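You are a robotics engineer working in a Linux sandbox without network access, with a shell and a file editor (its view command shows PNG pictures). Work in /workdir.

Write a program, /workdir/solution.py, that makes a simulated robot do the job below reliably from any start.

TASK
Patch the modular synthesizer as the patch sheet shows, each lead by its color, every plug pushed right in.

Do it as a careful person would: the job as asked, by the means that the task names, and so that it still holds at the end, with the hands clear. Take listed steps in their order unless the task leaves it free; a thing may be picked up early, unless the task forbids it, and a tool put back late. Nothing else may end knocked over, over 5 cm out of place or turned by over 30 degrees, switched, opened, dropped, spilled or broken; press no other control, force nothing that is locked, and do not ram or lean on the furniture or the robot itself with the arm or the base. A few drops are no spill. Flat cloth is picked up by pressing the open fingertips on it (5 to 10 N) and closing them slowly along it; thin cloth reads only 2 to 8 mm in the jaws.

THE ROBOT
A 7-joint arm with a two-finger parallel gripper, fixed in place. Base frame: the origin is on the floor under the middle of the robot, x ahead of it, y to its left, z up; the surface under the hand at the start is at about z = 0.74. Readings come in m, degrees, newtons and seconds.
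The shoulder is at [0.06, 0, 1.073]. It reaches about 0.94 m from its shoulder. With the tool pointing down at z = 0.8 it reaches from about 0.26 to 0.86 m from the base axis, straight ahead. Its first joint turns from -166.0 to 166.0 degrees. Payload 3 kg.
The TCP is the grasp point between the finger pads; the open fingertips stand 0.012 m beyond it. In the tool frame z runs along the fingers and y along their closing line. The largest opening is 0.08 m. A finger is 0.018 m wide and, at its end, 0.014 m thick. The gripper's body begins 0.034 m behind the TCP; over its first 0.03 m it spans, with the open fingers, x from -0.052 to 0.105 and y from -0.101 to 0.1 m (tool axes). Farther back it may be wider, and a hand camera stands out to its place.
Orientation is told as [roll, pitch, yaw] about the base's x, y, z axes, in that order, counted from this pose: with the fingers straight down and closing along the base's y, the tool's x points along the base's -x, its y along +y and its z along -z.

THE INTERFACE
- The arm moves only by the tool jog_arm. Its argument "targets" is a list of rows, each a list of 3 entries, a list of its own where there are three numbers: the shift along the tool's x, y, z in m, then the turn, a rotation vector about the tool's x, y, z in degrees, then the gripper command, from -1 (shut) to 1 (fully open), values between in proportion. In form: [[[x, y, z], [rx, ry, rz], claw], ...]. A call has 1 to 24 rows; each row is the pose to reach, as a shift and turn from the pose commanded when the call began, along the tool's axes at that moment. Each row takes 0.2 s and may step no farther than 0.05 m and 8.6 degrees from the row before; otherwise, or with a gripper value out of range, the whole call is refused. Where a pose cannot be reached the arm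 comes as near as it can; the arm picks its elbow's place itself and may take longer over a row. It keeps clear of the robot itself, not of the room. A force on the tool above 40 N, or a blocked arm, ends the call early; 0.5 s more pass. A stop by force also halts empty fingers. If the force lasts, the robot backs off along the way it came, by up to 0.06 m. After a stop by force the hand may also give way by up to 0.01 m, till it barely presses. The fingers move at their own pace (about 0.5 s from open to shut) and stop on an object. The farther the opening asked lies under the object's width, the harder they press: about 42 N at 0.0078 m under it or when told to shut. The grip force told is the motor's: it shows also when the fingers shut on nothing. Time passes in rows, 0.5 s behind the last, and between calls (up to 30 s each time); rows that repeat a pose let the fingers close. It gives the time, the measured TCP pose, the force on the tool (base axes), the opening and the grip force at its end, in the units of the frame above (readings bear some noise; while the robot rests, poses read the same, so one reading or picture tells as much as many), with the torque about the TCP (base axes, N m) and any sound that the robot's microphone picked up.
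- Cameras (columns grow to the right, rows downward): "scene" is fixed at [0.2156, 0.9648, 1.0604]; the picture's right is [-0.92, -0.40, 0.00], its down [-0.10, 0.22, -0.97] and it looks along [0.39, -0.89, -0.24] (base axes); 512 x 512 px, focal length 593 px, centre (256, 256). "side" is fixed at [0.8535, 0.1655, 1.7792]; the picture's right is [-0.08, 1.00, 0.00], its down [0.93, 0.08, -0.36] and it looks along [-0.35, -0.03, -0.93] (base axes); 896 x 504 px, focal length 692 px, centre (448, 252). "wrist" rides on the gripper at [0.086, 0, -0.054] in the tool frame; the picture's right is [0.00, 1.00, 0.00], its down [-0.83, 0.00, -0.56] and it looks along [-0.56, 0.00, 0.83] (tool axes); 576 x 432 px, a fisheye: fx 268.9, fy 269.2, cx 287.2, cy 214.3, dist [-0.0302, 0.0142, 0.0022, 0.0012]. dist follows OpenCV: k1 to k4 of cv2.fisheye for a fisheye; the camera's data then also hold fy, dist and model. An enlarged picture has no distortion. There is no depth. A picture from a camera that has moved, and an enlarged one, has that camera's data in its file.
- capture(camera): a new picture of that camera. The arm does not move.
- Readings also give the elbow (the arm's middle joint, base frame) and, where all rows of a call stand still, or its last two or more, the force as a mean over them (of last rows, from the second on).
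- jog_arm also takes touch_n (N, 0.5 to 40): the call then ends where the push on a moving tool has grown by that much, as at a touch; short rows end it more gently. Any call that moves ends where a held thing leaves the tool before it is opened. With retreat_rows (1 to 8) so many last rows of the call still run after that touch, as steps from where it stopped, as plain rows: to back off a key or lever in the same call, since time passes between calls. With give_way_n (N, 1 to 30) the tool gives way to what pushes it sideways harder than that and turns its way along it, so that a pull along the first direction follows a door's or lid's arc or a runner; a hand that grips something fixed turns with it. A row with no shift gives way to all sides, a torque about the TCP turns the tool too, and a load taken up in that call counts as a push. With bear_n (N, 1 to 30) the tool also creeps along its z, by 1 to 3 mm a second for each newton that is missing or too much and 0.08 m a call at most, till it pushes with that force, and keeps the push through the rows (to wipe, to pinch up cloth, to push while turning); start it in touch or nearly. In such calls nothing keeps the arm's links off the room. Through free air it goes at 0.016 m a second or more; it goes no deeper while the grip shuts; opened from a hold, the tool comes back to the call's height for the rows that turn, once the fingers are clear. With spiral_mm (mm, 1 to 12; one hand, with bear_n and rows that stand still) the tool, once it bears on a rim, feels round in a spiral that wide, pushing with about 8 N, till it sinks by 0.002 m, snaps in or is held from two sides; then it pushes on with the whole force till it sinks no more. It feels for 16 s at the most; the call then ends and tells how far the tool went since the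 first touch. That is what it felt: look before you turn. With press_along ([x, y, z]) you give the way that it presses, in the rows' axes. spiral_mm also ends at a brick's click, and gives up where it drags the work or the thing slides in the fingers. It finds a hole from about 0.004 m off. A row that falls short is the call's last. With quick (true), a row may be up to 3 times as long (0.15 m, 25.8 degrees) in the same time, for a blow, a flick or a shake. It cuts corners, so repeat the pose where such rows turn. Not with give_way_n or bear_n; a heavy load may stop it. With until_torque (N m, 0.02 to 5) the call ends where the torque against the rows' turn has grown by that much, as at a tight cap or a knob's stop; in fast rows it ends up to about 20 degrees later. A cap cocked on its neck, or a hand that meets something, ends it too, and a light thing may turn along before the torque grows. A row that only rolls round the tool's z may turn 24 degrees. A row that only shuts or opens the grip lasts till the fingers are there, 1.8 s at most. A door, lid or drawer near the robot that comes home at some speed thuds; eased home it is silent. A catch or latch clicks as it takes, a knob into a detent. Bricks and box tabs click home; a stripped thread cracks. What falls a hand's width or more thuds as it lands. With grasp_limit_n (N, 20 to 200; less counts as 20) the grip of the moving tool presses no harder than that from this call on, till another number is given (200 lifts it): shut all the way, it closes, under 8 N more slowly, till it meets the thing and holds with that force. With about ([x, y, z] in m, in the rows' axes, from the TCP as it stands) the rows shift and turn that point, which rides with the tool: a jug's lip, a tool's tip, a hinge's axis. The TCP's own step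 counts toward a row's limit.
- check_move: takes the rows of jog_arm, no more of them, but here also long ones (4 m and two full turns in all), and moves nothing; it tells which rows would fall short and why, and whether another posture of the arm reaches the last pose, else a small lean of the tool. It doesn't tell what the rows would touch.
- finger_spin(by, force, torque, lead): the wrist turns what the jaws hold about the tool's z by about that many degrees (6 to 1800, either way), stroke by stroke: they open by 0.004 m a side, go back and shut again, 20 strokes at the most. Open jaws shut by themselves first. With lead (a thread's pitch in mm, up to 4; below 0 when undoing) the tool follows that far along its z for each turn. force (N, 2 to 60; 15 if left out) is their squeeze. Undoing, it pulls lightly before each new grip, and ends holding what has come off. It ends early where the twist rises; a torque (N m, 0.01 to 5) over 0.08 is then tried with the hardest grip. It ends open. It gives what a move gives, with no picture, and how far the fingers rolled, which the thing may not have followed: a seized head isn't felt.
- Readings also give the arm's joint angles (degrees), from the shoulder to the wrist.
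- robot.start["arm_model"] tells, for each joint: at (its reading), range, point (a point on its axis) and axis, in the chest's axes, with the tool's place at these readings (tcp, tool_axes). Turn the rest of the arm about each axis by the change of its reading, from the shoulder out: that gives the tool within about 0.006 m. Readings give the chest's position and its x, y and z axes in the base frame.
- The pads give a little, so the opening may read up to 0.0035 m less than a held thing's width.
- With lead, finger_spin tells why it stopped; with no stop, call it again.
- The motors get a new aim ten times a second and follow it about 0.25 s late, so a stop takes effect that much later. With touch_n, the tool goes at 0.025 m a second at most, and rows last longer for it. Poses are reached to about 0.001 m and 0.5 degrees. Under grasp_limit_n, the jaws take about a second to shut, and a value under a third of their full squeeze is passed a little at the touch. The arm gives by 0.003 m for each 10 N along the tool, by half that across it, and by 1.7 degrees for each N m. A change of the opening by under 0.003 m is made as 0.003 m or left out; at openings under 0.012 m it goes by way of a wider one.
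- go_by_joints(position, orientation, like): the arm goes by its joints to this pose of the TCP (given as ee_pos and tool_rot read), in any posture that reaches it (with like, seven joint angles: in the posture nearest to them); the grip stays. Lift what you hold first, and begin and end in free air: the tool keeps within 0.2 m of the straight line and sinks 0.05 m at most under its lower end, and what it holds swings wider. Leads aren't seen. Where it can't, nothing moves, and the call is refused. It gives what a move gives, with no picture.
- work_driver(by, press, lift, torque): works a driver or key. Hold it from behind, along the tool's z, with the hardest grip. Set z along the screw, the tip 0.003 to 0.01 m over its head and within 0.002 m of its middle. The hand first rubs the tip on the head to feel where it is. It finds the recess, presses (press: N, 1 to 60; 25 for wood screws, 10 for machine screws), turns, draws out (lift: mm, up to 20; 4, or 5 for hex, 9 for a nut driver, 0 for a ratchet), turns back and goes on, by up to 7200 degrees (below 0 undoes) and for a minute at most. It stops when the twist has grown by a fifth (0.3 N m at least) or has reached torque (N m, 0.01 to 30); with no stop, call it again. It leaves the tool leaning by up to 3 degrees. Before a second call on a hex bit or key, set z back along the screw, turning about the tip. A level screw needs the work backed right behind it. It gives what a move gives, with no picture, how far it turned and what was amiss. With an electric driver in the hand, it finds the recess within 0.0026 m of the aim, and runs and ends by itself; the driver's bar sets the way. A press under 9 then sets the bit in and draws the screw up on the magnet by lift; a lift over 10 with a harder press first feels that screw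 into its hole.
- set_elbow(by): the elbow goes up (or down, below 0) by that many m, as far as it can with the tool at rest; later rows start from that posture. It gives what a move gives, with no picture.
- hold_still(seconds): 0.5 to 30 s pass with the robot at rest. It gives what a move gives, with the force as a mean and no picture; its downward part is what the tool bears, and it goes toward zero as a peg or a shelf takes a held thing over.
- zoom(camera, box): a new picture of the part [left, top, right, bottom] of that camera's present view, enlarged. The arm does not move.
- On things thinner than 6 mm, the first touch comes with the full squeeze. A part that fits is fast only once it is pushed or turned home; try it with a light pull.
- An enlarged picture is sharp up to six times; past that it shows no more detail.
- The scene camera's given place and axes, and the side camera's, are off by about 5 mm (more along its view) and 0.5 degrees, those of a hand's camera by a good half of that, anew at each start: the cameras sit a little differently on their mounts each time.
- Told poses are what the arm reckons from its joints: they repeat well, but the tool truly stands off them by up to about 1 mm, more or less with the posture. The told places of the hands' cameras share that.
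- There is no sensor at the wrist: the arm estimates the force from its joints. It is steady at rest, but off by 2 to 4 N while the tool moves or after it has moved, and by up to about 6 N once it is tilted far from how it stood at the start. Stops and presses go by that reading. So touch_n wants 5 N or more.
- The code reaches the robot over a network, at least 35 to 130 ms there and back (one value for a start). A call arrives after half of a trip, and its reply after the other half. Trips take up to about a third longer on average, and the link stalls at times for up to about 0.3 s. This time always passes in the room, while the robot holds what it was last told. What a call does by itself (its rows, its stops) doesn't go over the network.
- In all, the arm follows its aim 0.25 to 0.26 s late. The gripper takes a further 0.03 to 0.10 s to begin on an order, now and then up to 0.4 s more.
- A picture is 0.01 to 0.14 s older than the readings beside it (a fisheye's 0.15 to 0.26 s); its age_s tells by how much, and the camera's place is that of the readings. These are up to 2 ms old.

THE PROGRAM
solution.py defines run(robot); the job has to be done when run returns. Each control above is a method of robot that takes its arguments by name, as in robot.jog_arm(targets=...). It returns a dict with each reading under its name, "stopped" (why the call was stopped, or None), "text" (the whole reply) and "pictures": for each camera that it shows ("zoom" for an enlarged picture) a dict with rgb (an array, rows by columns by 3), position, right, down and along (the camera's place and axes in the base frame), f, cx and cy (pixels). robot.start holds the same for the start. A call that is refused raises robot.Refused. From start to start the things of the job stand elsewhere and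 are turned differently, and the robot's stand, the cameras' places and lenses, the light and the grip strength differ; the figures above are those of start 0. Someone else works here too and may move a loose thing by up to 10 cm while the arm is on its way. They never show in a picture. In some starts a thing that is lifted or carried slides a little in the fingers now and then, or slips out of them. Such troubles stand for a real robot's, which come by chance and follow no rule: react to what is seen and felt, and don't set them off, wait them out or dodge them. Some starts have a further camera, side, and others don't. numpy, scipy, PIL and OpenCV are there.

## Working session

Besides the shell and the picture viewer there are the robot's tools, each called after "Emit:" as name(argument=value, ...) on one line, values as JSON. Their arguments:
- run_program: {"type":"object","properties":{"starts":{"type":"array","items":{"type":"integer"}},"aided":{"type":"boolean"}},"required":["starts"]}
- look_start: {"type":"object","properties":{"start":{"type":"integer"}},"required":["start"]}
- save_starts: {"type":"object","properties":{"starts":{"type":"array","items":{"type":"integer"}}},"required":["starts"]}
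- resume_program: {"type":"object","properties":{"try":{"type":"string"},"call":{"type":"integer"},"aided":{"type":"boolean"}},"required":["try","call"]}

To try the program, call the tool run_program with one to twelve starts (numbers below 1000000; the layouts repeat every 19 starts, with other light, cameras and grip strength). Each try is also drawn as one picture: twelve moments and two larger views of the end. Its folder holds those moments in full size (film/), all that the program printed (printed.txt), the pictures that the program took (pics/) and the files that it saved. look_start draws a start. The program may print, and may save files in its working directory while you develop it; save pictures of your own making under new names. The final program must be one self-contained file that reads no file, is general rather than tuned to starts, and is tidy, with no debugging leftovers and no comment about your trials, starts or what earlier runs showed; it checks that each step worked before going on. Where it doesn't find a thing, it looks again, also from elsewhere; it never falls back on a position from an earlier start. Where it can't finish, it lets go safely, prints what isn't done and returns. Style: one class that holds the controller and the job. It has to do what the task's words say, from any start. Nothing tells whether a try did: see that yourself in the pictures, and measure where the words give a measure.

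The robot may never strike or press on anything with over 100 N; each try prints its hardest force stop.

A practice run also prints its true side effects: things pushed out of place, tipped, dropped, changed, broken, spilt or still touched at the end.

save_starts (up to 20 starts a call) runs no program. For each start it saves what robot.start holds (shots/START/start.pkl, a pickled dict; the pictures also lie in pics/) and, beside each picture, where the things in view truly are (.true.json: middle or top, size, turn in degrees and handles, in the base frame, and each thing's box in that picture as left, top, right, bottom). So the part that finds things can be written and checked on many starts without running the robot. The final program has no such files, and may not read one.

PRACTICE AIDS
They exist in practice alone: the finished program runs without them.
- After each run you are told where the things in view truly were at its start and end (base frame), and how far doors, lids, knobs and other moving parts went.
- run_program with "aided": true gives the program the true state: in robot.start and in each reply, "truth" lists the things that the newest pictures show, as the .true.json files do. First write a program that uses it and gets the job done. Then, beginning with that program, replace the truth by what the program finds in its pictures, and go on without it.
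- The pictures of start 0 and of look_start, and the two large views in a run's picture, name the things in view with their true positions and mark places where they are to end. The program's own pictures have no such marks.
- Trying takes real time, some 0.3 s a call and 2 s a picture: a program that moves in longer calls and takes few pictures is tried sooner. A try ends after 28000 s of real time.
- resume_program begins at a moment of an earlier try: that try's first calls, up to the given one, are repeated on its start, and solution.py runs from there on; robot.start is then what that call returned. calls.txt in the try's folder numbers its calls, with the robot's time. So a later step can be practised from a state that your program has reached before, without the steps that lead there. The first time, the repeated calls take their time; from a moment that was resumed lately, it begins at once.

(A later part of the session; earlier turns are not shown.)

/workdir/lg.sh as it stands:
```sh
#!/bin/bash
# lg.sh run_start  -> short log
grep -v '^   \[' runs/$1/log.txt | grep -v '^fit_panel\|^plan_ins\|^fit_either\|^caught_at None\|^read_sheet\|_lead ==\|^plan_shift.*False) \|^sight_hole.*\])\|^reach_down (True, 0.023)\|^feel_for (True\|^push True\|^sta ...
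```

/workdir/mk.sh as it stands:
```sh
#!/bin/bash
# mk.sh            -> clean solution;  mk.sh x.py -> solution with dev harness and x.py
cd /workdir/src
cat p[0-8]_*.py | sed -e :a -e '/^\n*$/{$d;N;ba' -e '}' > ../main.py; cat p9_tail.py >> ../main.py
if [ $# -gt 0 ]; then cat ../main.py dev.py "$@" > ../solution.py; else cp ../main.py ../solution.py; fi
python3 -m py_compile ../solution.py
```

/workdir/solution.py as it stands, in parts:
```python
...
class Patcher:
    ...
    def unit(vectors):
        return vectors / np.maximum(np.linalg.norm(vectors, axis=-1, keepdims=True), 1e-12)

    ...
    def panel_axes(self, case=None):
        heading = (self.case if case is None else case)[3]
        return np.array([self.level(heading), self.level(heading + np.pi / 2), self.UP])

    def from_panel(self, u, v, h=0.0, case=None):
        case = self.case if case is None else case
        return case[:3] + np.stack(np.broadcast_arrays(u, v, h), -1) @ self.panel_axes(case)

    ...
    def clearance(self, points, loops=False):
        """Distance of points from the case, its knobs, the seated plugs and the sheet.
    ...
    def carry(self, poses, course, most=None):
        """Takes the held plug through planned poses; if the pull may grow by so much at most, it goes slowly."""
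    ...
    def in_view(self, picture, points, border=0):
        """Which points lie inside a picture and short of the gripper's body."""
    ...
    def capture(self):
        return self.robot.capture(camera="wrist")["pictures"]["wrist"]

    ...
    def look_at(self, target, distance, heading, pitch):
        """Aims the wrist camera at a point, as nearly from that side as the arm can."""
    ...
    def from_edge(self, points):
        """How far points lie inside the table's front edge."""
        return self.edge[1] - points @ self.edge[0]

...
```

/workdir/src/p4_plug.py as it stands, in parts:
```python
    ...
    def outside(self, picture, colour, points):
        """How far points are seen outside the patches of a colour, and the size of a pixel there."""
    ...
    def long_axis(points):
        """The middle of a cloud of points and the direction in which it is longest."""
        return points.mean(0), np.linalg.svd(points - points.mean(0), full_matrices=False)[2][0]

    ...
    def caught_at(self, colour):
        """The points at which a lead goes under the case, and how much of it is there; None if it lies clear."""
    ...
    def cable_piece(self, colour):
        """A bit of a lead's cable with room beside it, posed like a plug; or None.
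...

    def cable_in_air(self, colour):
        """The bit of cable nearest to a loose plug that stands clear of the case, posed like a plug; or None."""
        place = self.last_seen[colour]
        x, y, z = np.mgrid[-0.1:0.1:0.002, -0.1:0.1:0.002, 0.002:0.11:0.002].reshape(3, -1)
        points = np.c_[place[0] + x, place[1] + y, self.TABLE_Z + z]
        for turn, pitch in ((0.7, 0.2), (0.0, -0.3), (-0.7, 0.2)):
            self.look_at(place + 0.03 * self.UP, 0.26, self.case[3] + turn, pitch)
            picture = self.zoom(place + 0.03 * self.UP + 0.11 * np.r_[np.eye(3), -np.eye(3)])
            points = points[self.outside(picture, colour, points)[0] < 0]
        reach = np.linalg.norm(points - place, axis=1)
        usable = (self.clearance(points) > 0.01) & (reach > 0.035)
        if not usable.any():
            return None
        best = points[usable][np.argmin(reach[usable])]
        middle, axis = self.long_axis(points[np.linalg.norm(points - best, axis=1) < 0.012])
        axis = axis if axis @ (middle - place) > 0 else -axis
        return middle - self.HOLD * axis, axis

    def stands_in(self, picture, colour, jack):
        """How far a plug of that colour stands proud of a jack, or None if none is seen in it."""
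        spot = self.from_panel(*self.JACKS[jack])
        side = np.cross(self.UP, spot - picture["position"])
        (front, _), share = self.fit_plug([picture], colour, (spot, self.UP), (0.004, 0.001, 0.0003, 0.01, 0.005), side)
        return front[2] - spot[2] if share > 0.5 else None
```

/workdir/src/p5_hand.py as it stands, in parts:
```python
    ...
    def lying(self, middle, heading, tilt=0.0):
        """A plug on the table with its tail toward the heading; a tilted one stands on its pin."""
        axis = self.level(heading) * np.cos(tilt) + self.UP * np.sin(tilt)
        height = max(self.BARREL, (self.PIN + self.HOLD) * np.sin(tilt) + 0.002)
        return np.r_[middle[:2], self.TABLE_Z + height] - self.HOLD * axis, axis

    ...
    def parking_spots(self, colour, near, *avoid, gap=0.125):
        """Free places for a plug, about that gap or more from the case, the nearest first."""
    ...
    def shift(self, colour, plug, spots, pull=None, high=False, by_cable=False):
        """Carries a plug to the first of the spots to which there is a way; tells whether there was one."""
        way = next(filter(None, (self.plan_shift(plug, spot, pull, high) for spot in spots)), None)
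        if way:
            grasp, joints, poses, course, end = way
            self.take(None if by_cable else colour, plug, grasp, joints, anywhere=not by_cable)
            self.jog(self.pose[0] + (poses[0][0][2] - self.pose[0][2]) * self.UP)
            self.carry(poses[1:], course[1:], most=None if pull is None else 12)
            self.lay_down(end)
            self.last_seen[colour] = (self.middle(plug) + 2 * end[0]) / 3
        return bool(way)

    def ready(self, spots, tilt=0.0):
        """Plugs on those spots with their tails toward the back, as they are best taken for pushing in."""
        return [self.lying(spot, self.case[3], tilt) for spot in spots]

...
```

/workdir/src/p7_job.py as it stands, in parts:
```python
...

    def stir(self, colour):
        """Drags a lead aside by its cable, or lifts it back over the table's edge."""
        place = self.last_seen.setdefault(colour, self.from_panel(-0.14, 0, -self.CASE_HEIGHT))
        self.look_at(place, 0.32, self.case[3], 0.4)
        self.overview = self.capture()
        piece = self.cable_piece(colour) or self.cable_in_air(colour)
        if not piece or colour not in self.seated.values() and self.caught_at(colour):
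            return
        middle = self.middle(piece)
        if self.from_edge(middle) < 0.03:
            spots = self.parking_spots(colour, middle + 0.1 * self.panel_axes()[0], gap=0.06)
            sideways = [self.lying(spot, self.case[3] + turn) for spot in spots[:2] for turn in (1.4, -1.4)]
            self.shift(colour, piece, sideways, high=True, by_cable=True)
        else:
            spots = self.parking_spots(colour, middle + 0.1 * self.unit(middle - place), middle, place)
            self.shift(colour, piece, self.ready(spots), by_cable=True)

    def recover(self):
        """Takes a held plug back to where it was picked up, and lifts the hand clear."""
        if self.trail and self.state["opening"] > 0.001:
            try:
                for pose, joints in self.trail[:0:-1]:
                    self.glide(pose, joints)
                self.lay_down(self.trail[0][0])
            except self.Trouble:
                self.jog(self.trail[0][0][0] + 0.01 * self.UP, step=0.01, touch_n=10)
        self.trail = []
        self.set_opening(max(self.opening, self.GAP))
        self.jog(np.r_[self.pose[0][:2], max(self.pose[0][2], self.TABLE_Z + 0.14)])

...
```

```bash
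cd /workdir; cp -r src src_bak4; cat ed.py; cat > e12.py <<'EOF'
from ed import *
import re
def between(f, a, b, new):
    s = open(f).read(); i = s.index(a); j = s.index(b, i)
    open(f, 'w').write(s[:i] + new + s[j:])
between('src/p4_plug.py', '    def cable_in_air(', '    def stands_in(', '''    def cable_in_air(self, colour, jack):
        """The bit of cable between a loose plug and a seated one that is nearest to the former and has room."""
        place, seated = self.last_seen[colour], self.from_panel(*self.JACKS[jack], self.TAIL)
        x, y, z = np.mgrid[-0.21:0.21:0.002, -0.21:0.21:0.002, 0.002:0.13:0.002].reshape(3, -1)
        points = np.c_[place[0] + x, place[1] + y, self.TABLE_Z + z]
        for turn, pitch in ((0.7, 0.3), (0.0, -0.1), (-0.7, 0.3)):
            self.look_at((place + seated) / 2, 0.27, self.case[3] + turn, pitch)
            picture = self.capture()
            points = points[self.in_view(picture, points)]
            points = points[self.outside(picture, colour, points)[0] < 0]
        reach = np.linalg.norm(points - place, axis=1)
        usable = (self.clearance(points) > 0.012) & (reach > 0.04) & (np.linalg.norm(points - seated, axis=1) > 0.08)
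        for best in points[usable][np.argsort(reach[usable])]:
            near = points[np.linalg.norm(points - best, axis=1) < 0.012]
            if len(near) > 12:
                middle, axis = self.long_axis(near)
                axis = axis if axis @ (middle - place) > 0 else -axis
                return middle - self.HOLD * axis, axis
        return None

''')
between('src/p7_job.py', '    def stir(', '    def recover(', '''    def stir(self, colour):
        """Takes a lead by its cable and lifts it back over the table's edge, away from the case, or aside."""
        place = self.last_seen.setdefault(colour, self.from_panel(-0.14, 0, -self.CASE_HEIGHT))
        self.look_at(place, 0.32, self.case[3], 0.4)
        self.overview = self.capture()
        jack = next((jack for jack, held in self.seated.items() if held == colour), None)
        piece = (jack or not self.caught_at(colour)) and self.cable_piece(colour)
        middle = piece and self.middle(piece)
        if piece and self.from_edge(middle) < 0.03:
            spots = self.parking_spots(colour, middle + 0.1 * self.panel_axes()[0], gap=0.06)
            sideways = [self.lying(spot, self.case[3] + turn) for spot in spots[:2] for turn in (1.4, -1.4)]
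            self.shift(colour, piece, sideways, high=True, by_cable=True)
        elif jack:
            piece = self.cable_in_air(colour, jack)
            if piece:
                u, v = self.JACKS[jack]
                axis = self.unit(piece[1] * (1, 1, 0) + self.panel_axes()[0])
                self.shift(colour, piece, [(self.from_panel(u - 0.125, v) - self.HOLD * axis, axis)], by_cable=True)
        elif piece:
            spots = self.parking_spots(colour, middle + 0.1 * self.unit(middle - place), middle, place)
            self.shift(colour, piece, self.ready(spots), by_cable=True)

''')
s = open('src/p5_hand.py').read()
s = s.replace("self.carry(poses[1:], course[1:], most=None if pull is None else 12)", "self.carry(poses[1:], course[1:], most=12 if pull is not None else 6.5 * by_cable)")
open('src/p5_hand.py', 'w').write(s)
EOF
python3 e12.py; ./mk.sh x0.py; cat src/x0.py; tail -5 solution.py
```

```text
def sub(p,a,b,n=1):
    s=open(p).read(); assert a in s,(p,a); open(p,'w').write(s.replace(a,b))
def cut(p,a,b,new):
    s=open(p).read(); i=s.index(a); j=s.index(b,i) if b else len(s); open(p,'w').write(s[:i]+new+s[j:])
H,A,C,S,G,D,I,J=('/workdir/src/'+f+'.py' for f in 'p0_head p1_arm p2_cam p3_synth p4_plug p5_hand p6_insert p7_job'.split())
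DEV='/workdir/src/dev.py'

    s = Patcher(Proxy(robot))
    try: s.run()
    except Enough: log('GAVE UP')
    finally: log('END', s.robot.t, 'cpu', time.process_time())
```

Emit:
run_program(starts=[19,32,34,20,21,22,23,24,25,26,28,29])

```text
start 19: the program ran to its end; ended at 1388 s after 985 calls; force stops 2, the hardest at 48 N; side effects: none; picture: runs/032_start19/film.png
truly, at the start (base frame, m): yellow patch lead middle [0.513, 0.003, 0.743]; yellow patch plug middle [0.415, -0.041, 0.746], turned -56.0 degrees; yellow patch plug middle [0.436, -0.072, 0.746], turned -56.0 degrees; green patch lead middle [0.605, 0.535, 0.743]; green patch plug middle [0.498, 0.52, 0.746], turned -72.0 degrees; green patch plug middle [0.51, 0.484, 0.746], turned -72.0 degrees; red patch lead middle [0.657, -0.258, 0.743]; red patch plug middle [0.563, -0.205, 0.746], turned -109.0 degrees; red patch plug middle [0.55, -0.24, 0.746], turned -109.0 degrees; blue patch lead middle [0.521, 0.394, 0.743]; blue patch plug middle [0.415, 0.375, 0.746], turned -70.0 degrees; blue patch plug middle [0.428, 0.34, 0.746], turned -70.0 degrees; purple patch lead middle [0.529, -0.263, 0.743]; purple patch plug middle [0.42, -0.254, 0.746], turned -60.0 degrees; purple patch plug middle [0.439, -0.287, 0.746], turned -60.0 degrees; modular synthesizer middle [0.587, 0.159, 0.77], turned -85.0 degrees
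truly, at the end (base frame, m): yellow patch lead middle [0.45, 0.144, 0.752]; yellow patch plug middle [0.341, 0.068, 0.746], turned -115.0 degrees; yellow patch plug middle [0.41, 0.272, 0.746], turned 35.0 degrees; green patch lead middle [0.605, 0.535, 0.743]; green patch plug middle [0.498, 0.52, 0.746], turned -72.0 degrees; green patch plug middle [0.51, 0.484, 0.746], turned -72.0 degrees; red patch lead middle [0.657, -0.258, 0.743]; red patch plug middle [0.563, -0.205, 0.746], turned -109.0 degrees; red patch plug middle [0.55, -0.24, 0.746], turned -109.0 degrees; blue patch lead middle [0.455, 0.011, 0.744]; blue patch plug middle [0.368, -0.052, 0.748], turned -43.0 degrees; blue patch plug middle [0.363, -0.012, 0.746], turned -94.0 degrees; purple patch lead middle [0.529, -0.263, 0.743]; purple patch plug middle [0.42, -0.254, 0.746], turned -60.0 degrees; purple patch plug middle [0.439, -0.287, 0.746], turned -60.0 degrees; modular synthesizer middle [0.583, 0.16, 0.77], turned -86.0 degrees
yellow lead: the fingers did not get it
yellow lead: the plug did not find its jack
yellow lead: the fingers did not get it
yellow lead: the fingers did not get it
blue lead: the plug did not find its jack
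blue lead: the plug did not find its jack
blue lead: the fingers did not get it
blue lead: the fingers did not get it

start 32: the program ran to its end; ended at 1032 s after 783 calls; force stops 0; side effects: none; picture: runs/032_start32/film.png
truly, at the start (base frame, m): yellow patch lead middle [0.405, 0.303, 0.743]; yellow patch plug middle [0.345, 0.213, 0.746], turned -24.0 degrees; yellow patch plug middle [0.379, 0.198, 0.746], turned -24.0 degrees; green patch lead middle [0.057, 0.693, 0.743]; green patch plug middle [-0.032, 0.631, 0.746], turned -45.0 degrees; green patch plug middle [-0.005, 0.604, 0.746], turned -45.0 degrees; red patch lead middle [0.475, 0.189, 0.743]; red patch plug middle [0.408, 0.104, 0.746], turned -28.0 degrees; red patch plug middle [0.441, 0.086, 0.746], turned -28.0 degrees; blue patch lead middle [0.071, 0.548, 0.743]; blue patch plug middle [-0.01, 0.476, 0.746], turned -38.0 degrees; blue patch plug middle [0.02, 0.452, 0.746], turned -38.0 degrees; purple patch lead middle [0.677, 0.155, 0.743]; purple patch plug middle [0.571, 0.135, 0.746], turned -69.0 degrees; purple patch plug middle [0.584, 0.099, 0.746], turned -69.0 degrees; modular synthesizer middle [0.341, 0.43, 0.77], turned -39.0 degrees
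truly, at the end (base frame, m): yellow patch lead middle [0.197, 0.491, 0.794]; yellow patch plug middle [0.269, 0.49, 0.798], turned 54.0 degrees; yellow patch plug middle [0.199, 0.424, 0.75], turned 19.0 degrees; green patch lead middle [0.057, 0.693, 0.743]; green patch plug middle [-0.032, 0.631, 0.746], turned -45.0 degrees; green patch plug middle [-0.005, 0.604, 0.746], turned -45.0 degrees; red patch lead middle [0.384, 0.472, 0.834]; red patch plug middle [0.298, 0.466, 0.798], turned -140.0 degrees; red patch plug middle [0.387, 0.394, 0.798], turned -38.0 degrees; blue patch lead middle [0.471, 0.407, 0.832]; blue patch plug middle [0.416, 0.37, 0.798], turned -117.0 degrees; blue patch plug middle [0.446, 0.347, 0.798], turned -39.0 degrees; purple patch lead middle [0.677, 0.155, 0.743]; purple patch plug middle [0.571, 0.135, 0.746], turned -69.0 degrees; purple patch plug middle [0.584, 0.099, 0.746], turned -69.0 degrees; modular synthesizer middle [0.343, 0.43, 0.77], turned -39.0 degrees
yellow lead: the lead did not come along
yellow lead: the fingers did not get it
yellow lead: no way was found to take the plug
yellow lead: no way was found to take the plug
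yellow lead: no way was found to take the plug
yellow lead: no way was found to take the plug
yellow lead: no way was found to take the plug
yellow lead: no way was found to take the plug

start 34: the program ran to its end; ended at 1439 s after 1054 calls; force stops 0; side effects: none; picture: runs/032_start34/film.png
truly, at the start (base frame, m): yellow patch lead middle [0.633, 0.192, 0.743]; yellow patch plug middle [0.525, 0.189, 0.746], turned -78.0 degrees; yellow patch plug middle [0.533, 0.152, 0.746], turned -78.0 degrees; green patch lead middle [0.204, 0.699, 0.743]; green patch plug middle [0.108, 0.651, 0.746], turned -54.0 degrees; green patch plug middle [0.13, 0.621, 0.746], turned -54.0 degrees; red patch lead middle [0.778, 0.229, 0.744]; red patch plug middle [0.673, 0.206, 0.746], turned -66.0 degrees; red patch plug middle [0.687, 0.17, 0.746], turned -65.0 degrees; blue patch lead middle [0.277, 0.599, 0.743]; blue patch plug middle [0.182, 0.558, 0.746], turned -68.0 degrees; blue patch plug middle [0.196, 0.523, 0.746], turned -68.0 degrees; purple patch lead middle [0.788, 0.248, 0.745]; purple patch plug middle [0.746, 0.143, 0.746], turned -12.0 degrees; purple patch plug middle [0.792, 0.144, 0.746], turned -10.0 degrees; modular synthesizer middle [0.507, 0.508, 0.77], turned -38.0 degrees
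truly, at the end (base frame, m): yellow patch lead middle [0.435, 0.642, 0.836]; yellow patch plug middle [0.372, 0.613, 0.798], turned -36.0 degrees; yellow patch plug middle [0.432, 0.566, 0.798], turned 50.0 degrees; green patch lead middle [0.453, 0.574, 0.854]; green patch plug middle [0.377, 0.558, 0.799], turned -38.0 degrees; green patch plug middle [0.467, 0.488, 0.798], turned 40.0 degrees; red patch lead middle [0.547, 0.552, 0.837]; red patch plug middle [0.462, 0.543, 0.798], turned -128.0 degrees; red patch plug middle [0.552, 0.473, 0.798], turned -27.0 degrees; blue patch lead middle [0.614, 0.495, 0.823]; blue patch plug middle [0.582, 0.449, 0.798], turned -40.0 degrees; blue patch plug middle [0.612, 0.426, 0.798], turned -36.0 degrees; purple patch lead middle [0.575, 0.458, 0.854]; purple patch plug middle [0.497, 0.465, 0.798], turned -33.0 degrees; purple patch plug middle [0.587, 0.394, 0.798], turned 139.0 degrees; modular synthesizer middle [0.507, 0.508, 0.77], turned -38.0 degrees
All leads are patched.

start 20: the program ran to its end; ended at 1036 s after 711 calls; force stops 0; side effects: none; picture: runs/032_start20/film.png
truly, at the start (base frame, m): yellow patch lead middle [0.507, -0.213, 0.743]; yellow patch plug middle [0.401, -0.185, 0.746], turned -89.0 degrees; yellow patch plug middle [0.402, -0.223, 0.746], turned -89.0 degrees; green patch lead middle [0.632, 0.409, 0.743]; green patch plug middle [0.527, 0.386, 0.746], turned -68.0 degrees; green patch plug middle [0.541, 0.351, 0.746], turned -68.0 degrees; red patch lead middle [0.559, -0.339, 0.743]; red patch plug middle [0.458, -0.302, 0.746], turned -100.0 degrees; red patch plug middle [0.451, -0.339, 0.746], turned -100.0 degrees; blue patch lead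 middle [0.556, 0.323, 0.743]; blue patch plug middle [0.448, 0.321, 0.746], turned -79.0 degrees; blue patch plug middle [0.455, 0.283, 0.746], turned -79.0 degrees; purple patch lead middle [0.602, -0.411, 0.743]; purple patch plug middle [0.495, -0.421, 0.746], turned -74.0 degrees; purple patch plug middle [0.505, -0.458, 0.746], turned -74.0 degrees; modular synthesizer middle [0.543, 0.014, 0.77], turned -97.0 degrees
truly, at the end (base frame, m): yellow patch lead middle [0.62, 0.128, 0.837]; yellow patch plug middle [0.565, 0.183, 0.798], turned 180.0 degrees; yellow patch plug middle [0.556, 0.108, 0.799], turned -98.0 degrees; green patch lead middle [0.57, 0.079, 0.856]; green patch plug middle [0.521, 0.151, 0.798], turned 176.0 degrees; green patch plug middle [0.506, 0.038, 0.798], turned -97.0 degrees; red patch lead middle [0.602, 0.002, 0.834]; red patch plug middle [0.551, 0.07, 0.798], turned -167.0 degrees; red patch plug middle [0.536, -0.043, 0.798], turned -97.0 degrees; blue patch lead middle [0.587, -0.113, 0.83]; blue patch plug middle [0.531, -0.08, 0.798], turned -74.0 degrees; blue patch plug middle [0.526, -0.118, 0.798], turned -11.0 degrees; purple patch lead middle [0.542, -0.078, 0.854]; purple patch plug middle [0.502, 0.0, 0.798], turned 170.0 degrees; purple patch plug middle [0.487, -0.113, 0.798], turned -97.0 degrees; modular synthesizer middle [0.543, 0.014, 0.77], turned -97.0 degrees
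All leads are patched.

start 21: the program ran to its end; ended at 1018 s after 773 calls; force stops 0; side effects: none; picture: runs/032_start21/film.png
truly, at the start (base frame, m): yellow patch lead middle [0.593, 0.234, 0.743]; yellow patch plug middle [0.485, 0.24, 0.746], turned -57.0 degrees; yellow patch plug middle [0.506, 0.209, 0.746], turned -57.0 degrees; green patch lead middle [0.205, 0.673, 0.743]; green patch plug middle [0.099, 0.65, 0.746], turned -68.0 degrees; green patch plug middle [0.114, 0.615, 0.746], turned -68.0 degrees; red patch lead middle [0.757, 0.255, 0.743]; red patch plug middle [0.669, 0.193, 0.746], turned -45.0 degrees; red patch plug middle [0.696, 0.166, 0.746], turned -43.0 degrees; blue patch lead middle [0.411, 0.692, 0.743]; blue patch plug middle [0.309, 0.657, 0.746], turned -61.0 degrees; blue patch plug middle [0.327, 0.624, 0.746], turned -61.0 degrees; purple patch lead middle [0.856, 0.232, 0.743]; purple patch plug middle [0.799, 0.143, 0.746], turned -24.0 degrees; purple patch plug middle [0.828, 0.125, 0.746], turned -20.0 degrees; modular synthesizer middle [0.492, 0.445, 0.77], turned -51.0 degrees
truly, at the end (base frame, m): yellow patch lead middle [0.421, 0.5, 0.816]; yellow patch plug middle [0.385, 0.579, 0.798], turned -70.0 degrees; yellow patch plug middle [0.432, 0.52, 0.798], turned -51.0 degrees; green patch lead middle [0.451, 0.518, 0.87]; green patch plug middle [0.377, 0.524, 0.798], turned -51.0 degrees; green patch plug middle [0.449, 0.435, 0.798], turned 7.0 degrees; red patch lead middle [0.539, 0.469, 0.826]; red patch plug middle [0.456, 0.49, 0.798], turned 174.0 degrees; red patch plug middle [0.527, 0.401, 0.798], turned -62.0 degrees; blue patch lead middle [0.61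, 0.398, 0.834]; blue patch plug middle [0.551, 0.371, 0.798], turned -49.0 degrees; blue patch plug middle [0.575, 0.342, 0.798], turned 38.0 degrees; purple patch lead middle [0.558, 0.391, 0.856]; purple patch plug middle [0.472, 0.406, 0.798], turned -136.0 degrees; purple patch plug middle [0.544, 0.317, 0.798], turned -51.0 degrees; modular synthesizer middle [0.492, 0.445, 0.77], turned -51.0 degrees
All leads are patched.

start 22: the program ran to its end; ended at 1395 s after 1040 calls; force stops 1, the hardest at 50 N; side effects: none; picture: runs/032_start22/film.png
truly, at the start (base frame, m): yellow patch lead middle [0.519, 0.175, 0.743]; yellow patch plug middle [0.444, 0.097, 0.746], turned -34.0 degrees; yellow patch plug middle [0.476, 0.076, 0.746], turned -34.0 degrees; green patch lead middle [0.243, 0.665, 0.744]; green patch plug middle [0.135, 0.659, 0.746], turned -78.0 degrees; green patch plug middle [0.145, 0.622, 0.746], turned -75.0 degrees; red patch lead middle [0.698, 0.203, 0.743]; red patch plug middle [0.63, 0.119, 0.746], turned -29.0 degrees; red patch plug middle [0.664, 0.1, 0.746], turned -29.0 degrees; blue patch lead middle [0.222, 0.607, 0.743]; blue patch plug middle [0.152, 0.525, 0.746], turned -32.0 degrees; blue patch plug middle [0.184, 0.504, 0.746], turned -31.0 degrees; purple patch lead middle [0.657, 0.057, 0.743]; purple patch plug middle [0.568, -0.009, 0.746], turned -30.0 degrees; purple patch plug middle [0.601, -0.028, 0.746], turned -30.0 degrees; modular synthesizer middle [0.411, 0.385, 0.77], turned -35.0 degrees
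truly, at the end (base frame, m): yellow patch lead middle [0.333, 0.51, 0.83]; yellow patch plug middle [0.332, 0.439, 0.798], turned -24.0 degrees; yellow patch plug middle [0.271, 0.484, 0.798], turned -30.0 degrees; green patch lead middle [0.355, 0.439, 0.852]; green patch plug middle [0.371, 0.362, 0.798], turned 45.0 degrees; green patch plug middle [0.278, 0.429, 0.798], turned -35.0 degrees; red patch lead middle [0.442, 0.436, 0.841]; red patch plug middle [0.363, 0.417, 0.798], turned -34.0 degrees; red patch plug middle [0.456, 0.351, 0.798], turned 30.0 degrees; blue patch lead middle [0.536, 0.371, 0.838]; blue patch plug middle [0.487, 0.328, 0.798], turned -30.0 degrees; blue patch plug middle [0.518, 0.306, 0.798], turned 51.0 degrees; purple patch lead middle [0.433, 0.336, 0.827]; purple patch plug middle [0.402, 0.34, 0.798], turned -130.0 degrees; purple patch plug middle [0.494, 0.274, 0.798], turned -57.0 degrees; modular synthesizer middle [0.41, 0.384, 0.77], turned -36.0 degrees
purple lead: the plug did not find its jack
purple lead: the arm could not follow the way
purple lead: the fingers did not get it
All leads are patched.

start 23: the program ran to its end; ended at 959 s after 711 calls; force stops 0; side effects: none; picture: runs/032_start23/film.png
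truly, at the start (base frame, m): yellow patch lead middle [0.595, -0.097, 0.743]; yellow patch plug middle [0.492, -0.062, 0.746], turned -98.0 degrees; yellow patch plug middle [0.487, -0.1, 0.746], turned -98.0 degrees; green patch lead middle [0.472, 0.575, 0.743]; green patch plug middle [0.367, 0.599, 0.746], turned -92.0 degrees; green patch plug middle [0.365, 0.561, 0.746], turned -92.0 degrees; red patch lead middle [0.432, -0.15, 0.743]; red patch plug middle [0.338, -0.096, 0.746], turned -110.0 degrees; red patch plug middle [0.325, -0.131, 0.746], turned -110.0 degrees; blue patch lead middle [0.445, 0.346, 0.743]; blue patch plug middle [0.347, 0.391, 0.746], turned -105.0 degrees; blue patch plug middle [0.337, 0.354, 0.746], turned -105.0 degrees; purple patch lead middle [0.5, -0.246, 0.743]; purple patch plug middle [0.394, -0.263, 0.746], turned -71.0 degrees; purple patch plug middle [0.406, -0.299, 0.746], turned -71.0 degrees
truly, at the end (base frame, m): yellow patch lead middle [0.632, 0.282, 0.83]; yellow patch plug middle [0.592, 0.348, 0.798], turned 146.0 degrees; yellow patch plug middle [0.57, 0.275, 0.798], turned -109.0 degrees; green patch lead middle [0.58, 0.25, 0.864]; green patch plug middle [0.543, 0.323, 0.798], turned -139.0 degrees; green patch plug middle [0.509, 0.214, 0.798], turned -106.0 degrees; red patch lead middle [0.6, 0.173, 0.839]; red patch plug middle [0.559, 0.239, 0.798], turned -107.0 degrees; red patch plug middle [0.525, 0.13, 0.798], turned -23.0 degrees; blue patch lead middle [0.569, 0.057, 0.842]; blue patch plug middle [0.514, 0.094, 0.798], turned -156.0 degrees; blue patch plug middle [0.502, 0.057, 0.798], turned -109.0 degrees; purple patch lead middle [0.534, 0.099, 0.861]; purple patch plug middle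 [0.498, 0.178, 0.798], turned -147.0 degrees; purple patch plug middle [0.464, 0.069, 0.798], turned -132.0 degrees; modular synthesizer middle [0.542, 0.184, 0.77], turned -107.0 degrees
All leads are patched.

start 24: the program ran to its end; ended at 1349 s after 943 calls; force stops 0; side effects: none; picture: runs/032_start24/film.png
truly, at the start (base frame, m): yellow patch lead middle [0.466, 0.159, 0.743]; yellow patch plug middle [0.371, 0.107, 0.746], turned -51.0 degrees; yellow patch plug middle [0.395, 0.077, 0.746], turned -51.0 degrees; green patch lead middle [0.107, 0.693, 0.744]; green patch plug middle [0.009, 0.646, 0.746], turned -54.0 degrees; green patch plug middle [0.035, 0.614, 0.746], turned -56.0 degrees; red patch lead middle [0.616, 0.215, 0.743]; red patch plug middle [0.53, 0.15, 0.746], turned -43.0 degrees; red patch plug middle [0.558, 0.124, 0.746], turned -43.0 degrees; blue patch lead middle [0.064, 0.6, 0.743]; blue patch plug middle [-0.016, 0.527, 0.746], turned -37.0 degrees; blue patch plug middle [0.013, 0.503, 0.746], turned -37.0 degrees; purple patch lead middle [0.662, 0.156, 0.743]; purple patch plug middle [0.585, 0.081, 0.746], turned -36.0 degrees; purple patch plug middle [0.615, 0.059, 0.746], turned -36.0 degrees; modular synthesizer middle [0.279, 0.42, 0.77], turned -33.0 degrees
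truly, at the end (base frame, m): yellow patch lead middle [0.195, 0.547, 0.838]; yellow patch plug middle [0.135, 0.512, 0.798], turned -31.0 degrees; yellow patch plug middle [0.199, 0.471, 0.798], turned 49.0 degrees; green patch lead middle [0.231, 0.468, 0.848]; green patch plug middle [0.145, 0.458, 0.798], turned -160.0 degrees; green patch plug middle [0.241, 0.396, 0.798], turned -32.0 degrees; red patch lead middle [0.309, 0.47, 0.859]; red patch plug middle [0.231, 0.45, 0.798], turned -32.0 degrees; red patch plug middle [0.326, 0.389, 0.798], turned 9.0 degrees; blue patch lead middle [0.394, 0.414, 0.827]; blue patch plug middle [0.358, 0.368, 0.798], turned -18.0 degrees; blue patch plug middle [0.39, 0.347, 0.798], turned 99.0 degrees; purple patch lead middle [0.359, 0.386, 0.858]; purple patch plug middle [0.273, 0.376, 0.798], turned -123.0 degrees; purple patch plug middle [0.369, 0.314, 0.798], turned -21.0 degrees; modular synthesizer middle [0.279, 0.42, 0.77], turned -33.0 degrees
purple lead: the arm could not follow the way
All leads are patched.

start 25: the program ran to its end; ended at 1011 s after 682 calls; force stops 0; side effects: none; picture: runs/032_start25/film.png
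truly, at the start (base frame, m): yellow patch lead middle [0.561, 0.149, 0.743]; yellow patch plug middle [0.455, 0.122, 0.746], turned -67.0 degrees; yellow patch plug middle [0.473, 0.089, 0.746], turned -67.0 degrees; green patch lead middle [0.124, 0.726, 0.743]; green patch plug middle [0.051, 0.647, 0.746], turned -32.0 degrees; green patch plug middle [0.083, 0.626, 0.746], turned -32.0 degrees; red patch lead middle [0.659, 0.178, 0.744]; red patch plug middle [0.583, 0.101, 0.746], turned -33.0 degrees; red patch plug middle [0.617, 0.077, 0.746], turned -33.0 degrees; blue patch lead middle [0.192, 0.516, 0.743]; blue patch plug middle [0.117, 0.437, 0.746], turned -33.0 degrees; blue patch plug middle [0.149, 0.417, 0.746], turned -33.0 degrees; purple patch lead middle [0.701, 0.075, 0.743]; purple patch plug middle [0.649, -0.02, 0.746], turned -19.0 degrees; purple patch plug middle [0.685, -0.032, 0.746], turned -19.0 degrees
truly, at the end (base frame, m): yellow patch lead middle [0.343, 0.543, 0.842]; yellow patch plug middle [0.274, 0.518, 0.798], turned -87.0 degrees; yellow patch plug middle [0.333, 0.471, 0.798], turned -29.0 degrees; green patch lead middle [0.364, 0.463, 0.856]; green patch plug middle [0.278, 0.463, 0.798], turned -136.0 degrees; green patch plug middle [0.367, 0.392, 0.798], turned -14.0 degrees; red patch lead middle [0.447, 0.456, 0.835]; red patch plug middle [0.363, 0.447, 0.798], turned -99.0 degrees; red patch plug middle [0.451, 0.375, 0.798], turned -39.0 degrees; blue patch lead middle [0.522, 0.393, 0.832]; blue patch plug middle [0.481, 0.351, 0.798], turned -36.0 degrees; blue patch plug middle [0.51, 0.327, 0.798], turned 80.0 degrees; purple patch lead middle [0.483, 0.37, 0.855]; purple patch plug middle [0.397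, 0.368, 0.798], turned -159.0 degrees; purple patch plug middle [0.485, 0.296, 0.798], turned -39.0 degrees; modular synthesizer middle [0.407, 0.411, 0.77], turned -39.0 degrees
All leads are patched.

start 26: the program ran to its end; ended at 869 s after 645 calls; force stops 0; side effects: none; picture: runs/032_start26/film.png
truly, at the start (base frame, m): yellow patch lead middle [0.671, -0.224, 0.743]; yellow patch plug middle [0.563, -0.22, 0.746], turned -82.0 degrees; yellow patch plug middle [0.568, -0.257, 0.746], turned -82.0 degrees; green patch lead middle [0.722, 0.382, 0.743]; green patch plug middle [0.616, 0.401, 0.746], turned -90.0 degrees; green patch plug middle [0.616, 0.363, 0.746], turned -90.0 degrees; red patch lead middle [0.67, -0.292, 0.743]; red patch plug middle [0.562, -0.296, 0.746], turned -78.0 degrees; red patch plug middle [0.57, -0.333, 0.746], turned -78.0 degrees; blue patch lead middle [0.668, 0.278, 0.743]; blue patch plug middle [0.568, 0.236, 0.746], turned -57.0 degrees; blue patch plug middle [0.588, 0.204, 0.746], turned -57.0 degrees; purple patch lead middle [0.785, -0.372, 0.743]; purple patch plug middle [0.68, -0.398, 0.746], turned -66.0 degrees; purple patch plug middle [0.696, -0.433, 0.746], turned -66.0 degrees; modular synthesizer middle [0.78, 0.016, 0.77], turned -89.0 degrees
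truly, at the end (base frame, m): yellow patch lead middle [0.836, 0.137, 0.831]; yellow patch plug middle [0.777, 0.187, 0.798], turned 175.0 degrees; yellow patch plug middle [0.778, 0.111, 0.798], turned -90.0 degrees; green patch lead middle [0.798, 0.091, 0.852]; green patch plug middle [0.738, 0.149, 0.798], turned -178.0 degrees; green patch plug middle [0.74, 0.035, 0.799], turned -64.0 degrees; red patch lead middle [0.84, 0.013, 0.841]; red patch plug middle [0.779, 0.073, 0.798], turned -159.0 degrees; red patch plug middle [0.781, -0.041, 0.798], turned -89.0 degrees; blue patch lead middle [0.837, -0.081, 0.827]; blue patch plug middle [0.781, -0.079, 0.798], turned -85.0 degrees; blue patch plug middle [0.782, -0.117, 0.798], turned 44.0 degrees; purple patch lead middle [0.783, -0.074, 0.85]; purple patch plug middle [0.742, -0.117, 0.798], turned -89.0 degrees; purple patch plug middle [0.74, -0.003, 0.799], turned 106.0 degrees; modular synthesizer middle [0.78, 0.016, 0.77], turned -89.0 degrees
All leads are patched.

start 28: the program ran to its end; ended at 1198 s after 835 calls; force stops 0; side effects: none; picture: runs/032_start28/film.png
truly, at the start (base frame, m): yellow patch lead middle [0.597, 0.228, 0.743]; yellow patch plug middle [0.518, 0.154, 0.746], turned -37.0 degrees; yellow patch plug middle [0.548, 0.131, 0.746], turned -37.0 degrees; green patch lead middle [0.194, 0.667, 0.744]; green patch plug middle [0.086, 0.648, 0.746], turned -71.0 degrees; green patch plug middle [0.102, 0.614, 0.746], turned -69.0 degrees; red patch lead middle [0.766, 0.178, 0.744]; red patch plug middle [0.658, 0.178, 0.746], turned -80.0 degrees; red patch plug middle [0.664, 0.14, 0.746], turned -77.0 degrees; blue patch lead middle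 [0.251, 0.66, 0.744]; blue patch plug middle [0.18, 0.578, 0.746], turned -32.0 degrees; blue patch plug middle [0.207, 0.561, 0.746], turned -33.0 degrees; purple patch lead middle [0.731, 0.118, 0.743]; purple patch plug middle [0.644, 0.052, 0.746], turned -43.0 degrees; purple patch plug middle [0.673, 0.028, 0.746], turned -43.0 degrees; modular synthesizer middle [0.412, 0.414, 0.77], turned -62.0 degrees
truly, at the end (base frame, m): yellow patch lead middle [0.404, 0.561, 0.849]; yellow patch plug middle [0.331, 0.564, 0.798], turned -103.0 degrees; yellow patch plug middle [0.367, 0.497, 0.798], turned -62.0 degrees; green patch lead middle [0.389, 0.481, 0.852]; green patch plug middle [0.314, 0.511, 0.799], turned 162.0 degrees; green patch plug middle [0.368, 0.411, 0.798], turned 121.0 degrees; red patch lead middle [0.467, 0.439, 0.839]; red patch plug middle [0.385, 0.464, 0.798], turned -147.0 degrees; red patch plug middle [0.44, 0.364, 0.798], turned -62.0 degrees; blue patch lead middle [0.515, 0.35, 0.831]; blue patch plug middle [0.458, 0.33, 0.799], turned -58.0 degrees; blue patch plug middle [0.476, 0.297, 0.798], turned 27.0 degrees; purple patch lead middle [0.468, 0.347, 0.852]; purple patch plug middle [0.387, 0.378, 0.799], turned 174.0 degrees; purple patch plug middle [0.441, 0.278, 0.798], turned -61.0 degrees; modular synthesizer middle [0.412, 0.414, 0.77], turned -62.0 degrees
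All leads are patched.

start 29: the program ran to its end; ended at 994 s after 697 calls; force stops 0; side effects: none; picture: runs/032_start29/film.png
truly, at the start (base frame, m): yellow patch lead middle [0.461, 0.369, 0.743]; yellow patch plug middle [0.358, 0.337, 0.746], turned -63.0 degrees; yellow patch plug middle [0.375, 0.303, 0.746], turned -63.0 degrees; green patch lead middle [0.048, 0.76, 0.743]; green patch plug middle [-0.062, 0.757, 0.746], turned -80.0 degrees; green patch plug middle [-0.05, 0.721, 0.746], turned -77.0 degrees; red patch lead middle [0.502, 0.288, 0.743]; red patch plug middle [0.397, 0.26, 0.746], turned -65.0 degrees; red patch plug middle [0.413, 0.226, 0.746], turned -65.0 degrees; blue patch lead middle [0.127, 0.714, 0.743]; blue patch plug middle [0.036, 0.655, 0.746], turned -51.0 degrees; blue patch plug middle [0.059, 0.632, 0.746], turned -47.0 degrees; purple patch lead middle [0.596, 0.204, 0.743]; purple patch plug middle [0.488, 0.204, 0.746], turned -80.0 degrees; purple patch plug middle [0.494, 0.167, 0.746], turned -80.0 degrees
truly, at the end (base frame, m): yellow patch lead middle [0.304, 0.712, 0.829]; yellow patch plug middle [0.23, 0.718, 0.798], turned -167.0 degrees; yellow patch plug middle [0.274, 0.657, 0.798], turned -56.0 degrees; green patch lead middle [0.291, 0.659, 0.853]; green patch plug middle [0.22, 0.664, 0.798], turned -53.0 degrees; green patch plug middle [0.287, 0.572, 0.798], turned 61.0 degrees; red patch lead middle [0.381, 0.602, 0.83]; red patch plug middle [0.297, 0.626, 0.798], turned -172.0 degrees; red patch plug middle [0.364, 0.534, 0.798], turned -55.0 degrees; blue patch lead middle [0.45, 0.515, 0.829]; blue patch plug middle [0.386, 0.503, 0.798], turned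 174.0 degrees; blue patch plug middle [0.409, 0.473, 0.798], turned -56.0 degrees; purple patch lead middle [0.387, 0.535, 0.85]; purple patch plug middle [0.309, 0.541, 0.798], turned -53.0 degrees; purple patch plug middle [0.377, 0.449, 0.798], turned 19.0 degrees; modular synthesizer middle [0.33, 0.58, 0.77], turned -54.0 degrees
All leads are patched.
```

```bash
cd /workdir; ./lg.sh 032_start19 160
```

```text
find_case [0.5857 0.1569 0.787 0.0839] 
find_plugs yellow [[-184 -187 -41] hd29 tl-1 cr0.00  [-165 -220 -40] hd29 tl-1 cr0.00 ] cpu4
caught_at [-0.076 -0.141 -0.041] [-0.173 -0.113] 0.121 
plan_shift [-184 -187 -41] hd29 tl-1 -> [-223 -261 -41] hd0 tl0 [-0.08 -0.07 0.05] True 
take yellow [0 21 29] [-182 -185 -41] hd29 tl0  
find_plugs yellow [[-235 -277 -33] hd3 tl-5 cr0.00 ] 
caught_at [-0.076 -0.163 -0.041] [-0.173 -0.154] 0.077 
plan_shift [-235 -277 -33] hd3 tl-5 -> [-229 -339 -41] hd0 tl0 [-0.08 -0.04 0.06] True 
take TROUBLE the fingers did not get it
begin_lead TROUBLE the fingers did not get it
find_plugs yellow [[-163 -219 -41] hd29 tl-1 cr0.00 ] cpu5
caught_at [-0.076 -0.162 -0.041] [-0.172 -0.152] 0.076 
plan_shift [-163 -219 -41] hd29 tl-1 -> [-222 -268 -41] hd0 tl0 [-0.08 -0.05 0.04] True 
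take yellow [0 1 29] [-159 -215 -41] hd30 tl0  
find_plugs yellow [[-237 -362 -42] hd50 tl-0 cr0.00 ] 
take yellow [0 38 50] [-235 -362 -41] hd50 tl0  
sight_hole OSCILLATOR PITCH False 
sight_tip True 
put_aside  
begin_lead TROUBLE the plug did not find its jack
caught_at [-0.076 0.089 -0.041] [0.032 0.141] 0.188 
stir  
find_plugs yellow [[-168 6 -37] hd-25 tl0 cr0.00 ] cpu3
caught_at [-0.076 0.086 -0.041] [0.03 0.141] 0.186 
plan_shift [-168 6 -37] hd-25 tl0 -> [-199 -54 -41] hd-0 tl0 [-0.09 -0.05 0.05] True 
take yellow [0 20 155] [-162 5 -38] hd-24 tl1  
find_plugs yellow [[-227 -59 -24] hd-45 tl-12 cr0.00 ] cpu8
caught_at [-0.076 0.005 -0.041] [-0.014 0.025] 0.036 
plan_shift [-227 -59 -24] hd-45 tl-12 -> [-203 -114 -41] hd-0 tl0 [-0.05 -0.0 0.04] True 
take TROUBLE the fingers did not get it
begin_lead TROUBLE the fingers did not get it
find_plugs yellow [[-227 -59 -32] hd-43 tl-1 cr0.00 ] cpu6
caught_at [-0.076 0.011 -0.041] [-0.008 0.031] 0.038 
plan_shift [-227 -59 -32] hd-43 tl-1 -> [-203 -114 -41] hd-0 tl0 [-0.06 -0.01 0.05] True 
take TROUBLE the fingers did not get it
begin_lead TROUBLE the fingers did not get it
cable_piece [-237 -55 -41] hd82 tl0 
stir  
put_case_back  
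find_plugs blue [[-140 190 -40] hd16 tl-0 cr0.00  [-151 226 -39] hd16 tl-0 cr0.00 ] 
take blue [0 32 16] [-150 226 -41] hd17 tl0  
sight_hole FILTER OUT False 
sight_tip True 
put_aside  
begin_lead TROUBLE the plug did not find its jack
find_plugs blue [[-183 -84 -37] hd8 tl12 cr0.03  [-186 36 -37] hd16 tl18 cr0.00 ] cpu9
caught_at [-0.076 -0.006 -0.041] [-0.068 0.044] 0.132 
plan_shift [-183 -84 -37] hd8 tl12 -> [-204 -144 -41] hd-0 tl0 [-0.09 -0.02 0.1] True 
take blue [0 28 8] [-181 -80 -37] hd8 tl12  
find_plugs blue [[-219 22 -33] hd-19 tl23 cr0.00  [-247 -160 -43] hd20 tl1 cr0.00 ] cpu3
take blue [0 21 -19] [-219 26 -33] hd-19 tl24  
sight_hole FILTER OUT False 
sight_tip True 
put_aside  
begin_lead TROUBLE the plug did not find its jack
caught_at [-0.076 -0.037 -0.041] [-0.084 0.012] 0.111 
stir  
find_plugs blue [[-187 29 -35] hd26 tl18 cr0.00 ] cpu5
caught_at [-0.076 -0.034 -0.041] [-0.082 0.016] 0.113 
plan_shift [-187 29 -35] hd26 tl18 -> [-198 -30 -41] hd-0 tl0 [-0.1 0.04 0.05] True 
take blue [0 -18 26] [-188 35 -35] hd26 tl20  
find_plugs blue [[-197 -71 -39] hd19 tl7 cr0.16 ] 
caught_at [-0.076 0.021 -0.041] [-0.019 0.053] 0.046 
plan_shift [-197 -71 -39] hd19 tl7 -> [-204 -138 -41] hd-0 tl0 [-0.05 -0.03 0.04] True 
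take blue [0 -10 -161] [-196 -68 -39] hd20 tl5  
find_plugs blue [[-205 -133 -42] hd32 tl-1 cr0.00  [-233 -36 -40] hd39 tl4 cr0.06 ] 
caught_at [-0.076 -0.02 -0.041] [-0.055 0.014] 0.036 
plan_shift [-233 -36 -40] hd39 tl4 -> [-207 -192 -41] hd-0 tl0 [-0.03 -0.08 0.05] True 
take blue [0 -21 39] [-232 -43 -40] hd37 tl7  
find_plugs blue [[-223 -153 -32] hd-8 tl1 cr0.03 ] 
take TROUBLE the fingers did not get it
begin_lead TROUBLE the fingers did not get it
find_plugs blue [[-223 -153 -32] hd-8 tl2 cr0.04 ] 
take TROUBLE the fingers did not get it
begin_lead TROUBLE the fingers did not get it
GAVE UP
END 1387.5 cpu 84.068921722
```

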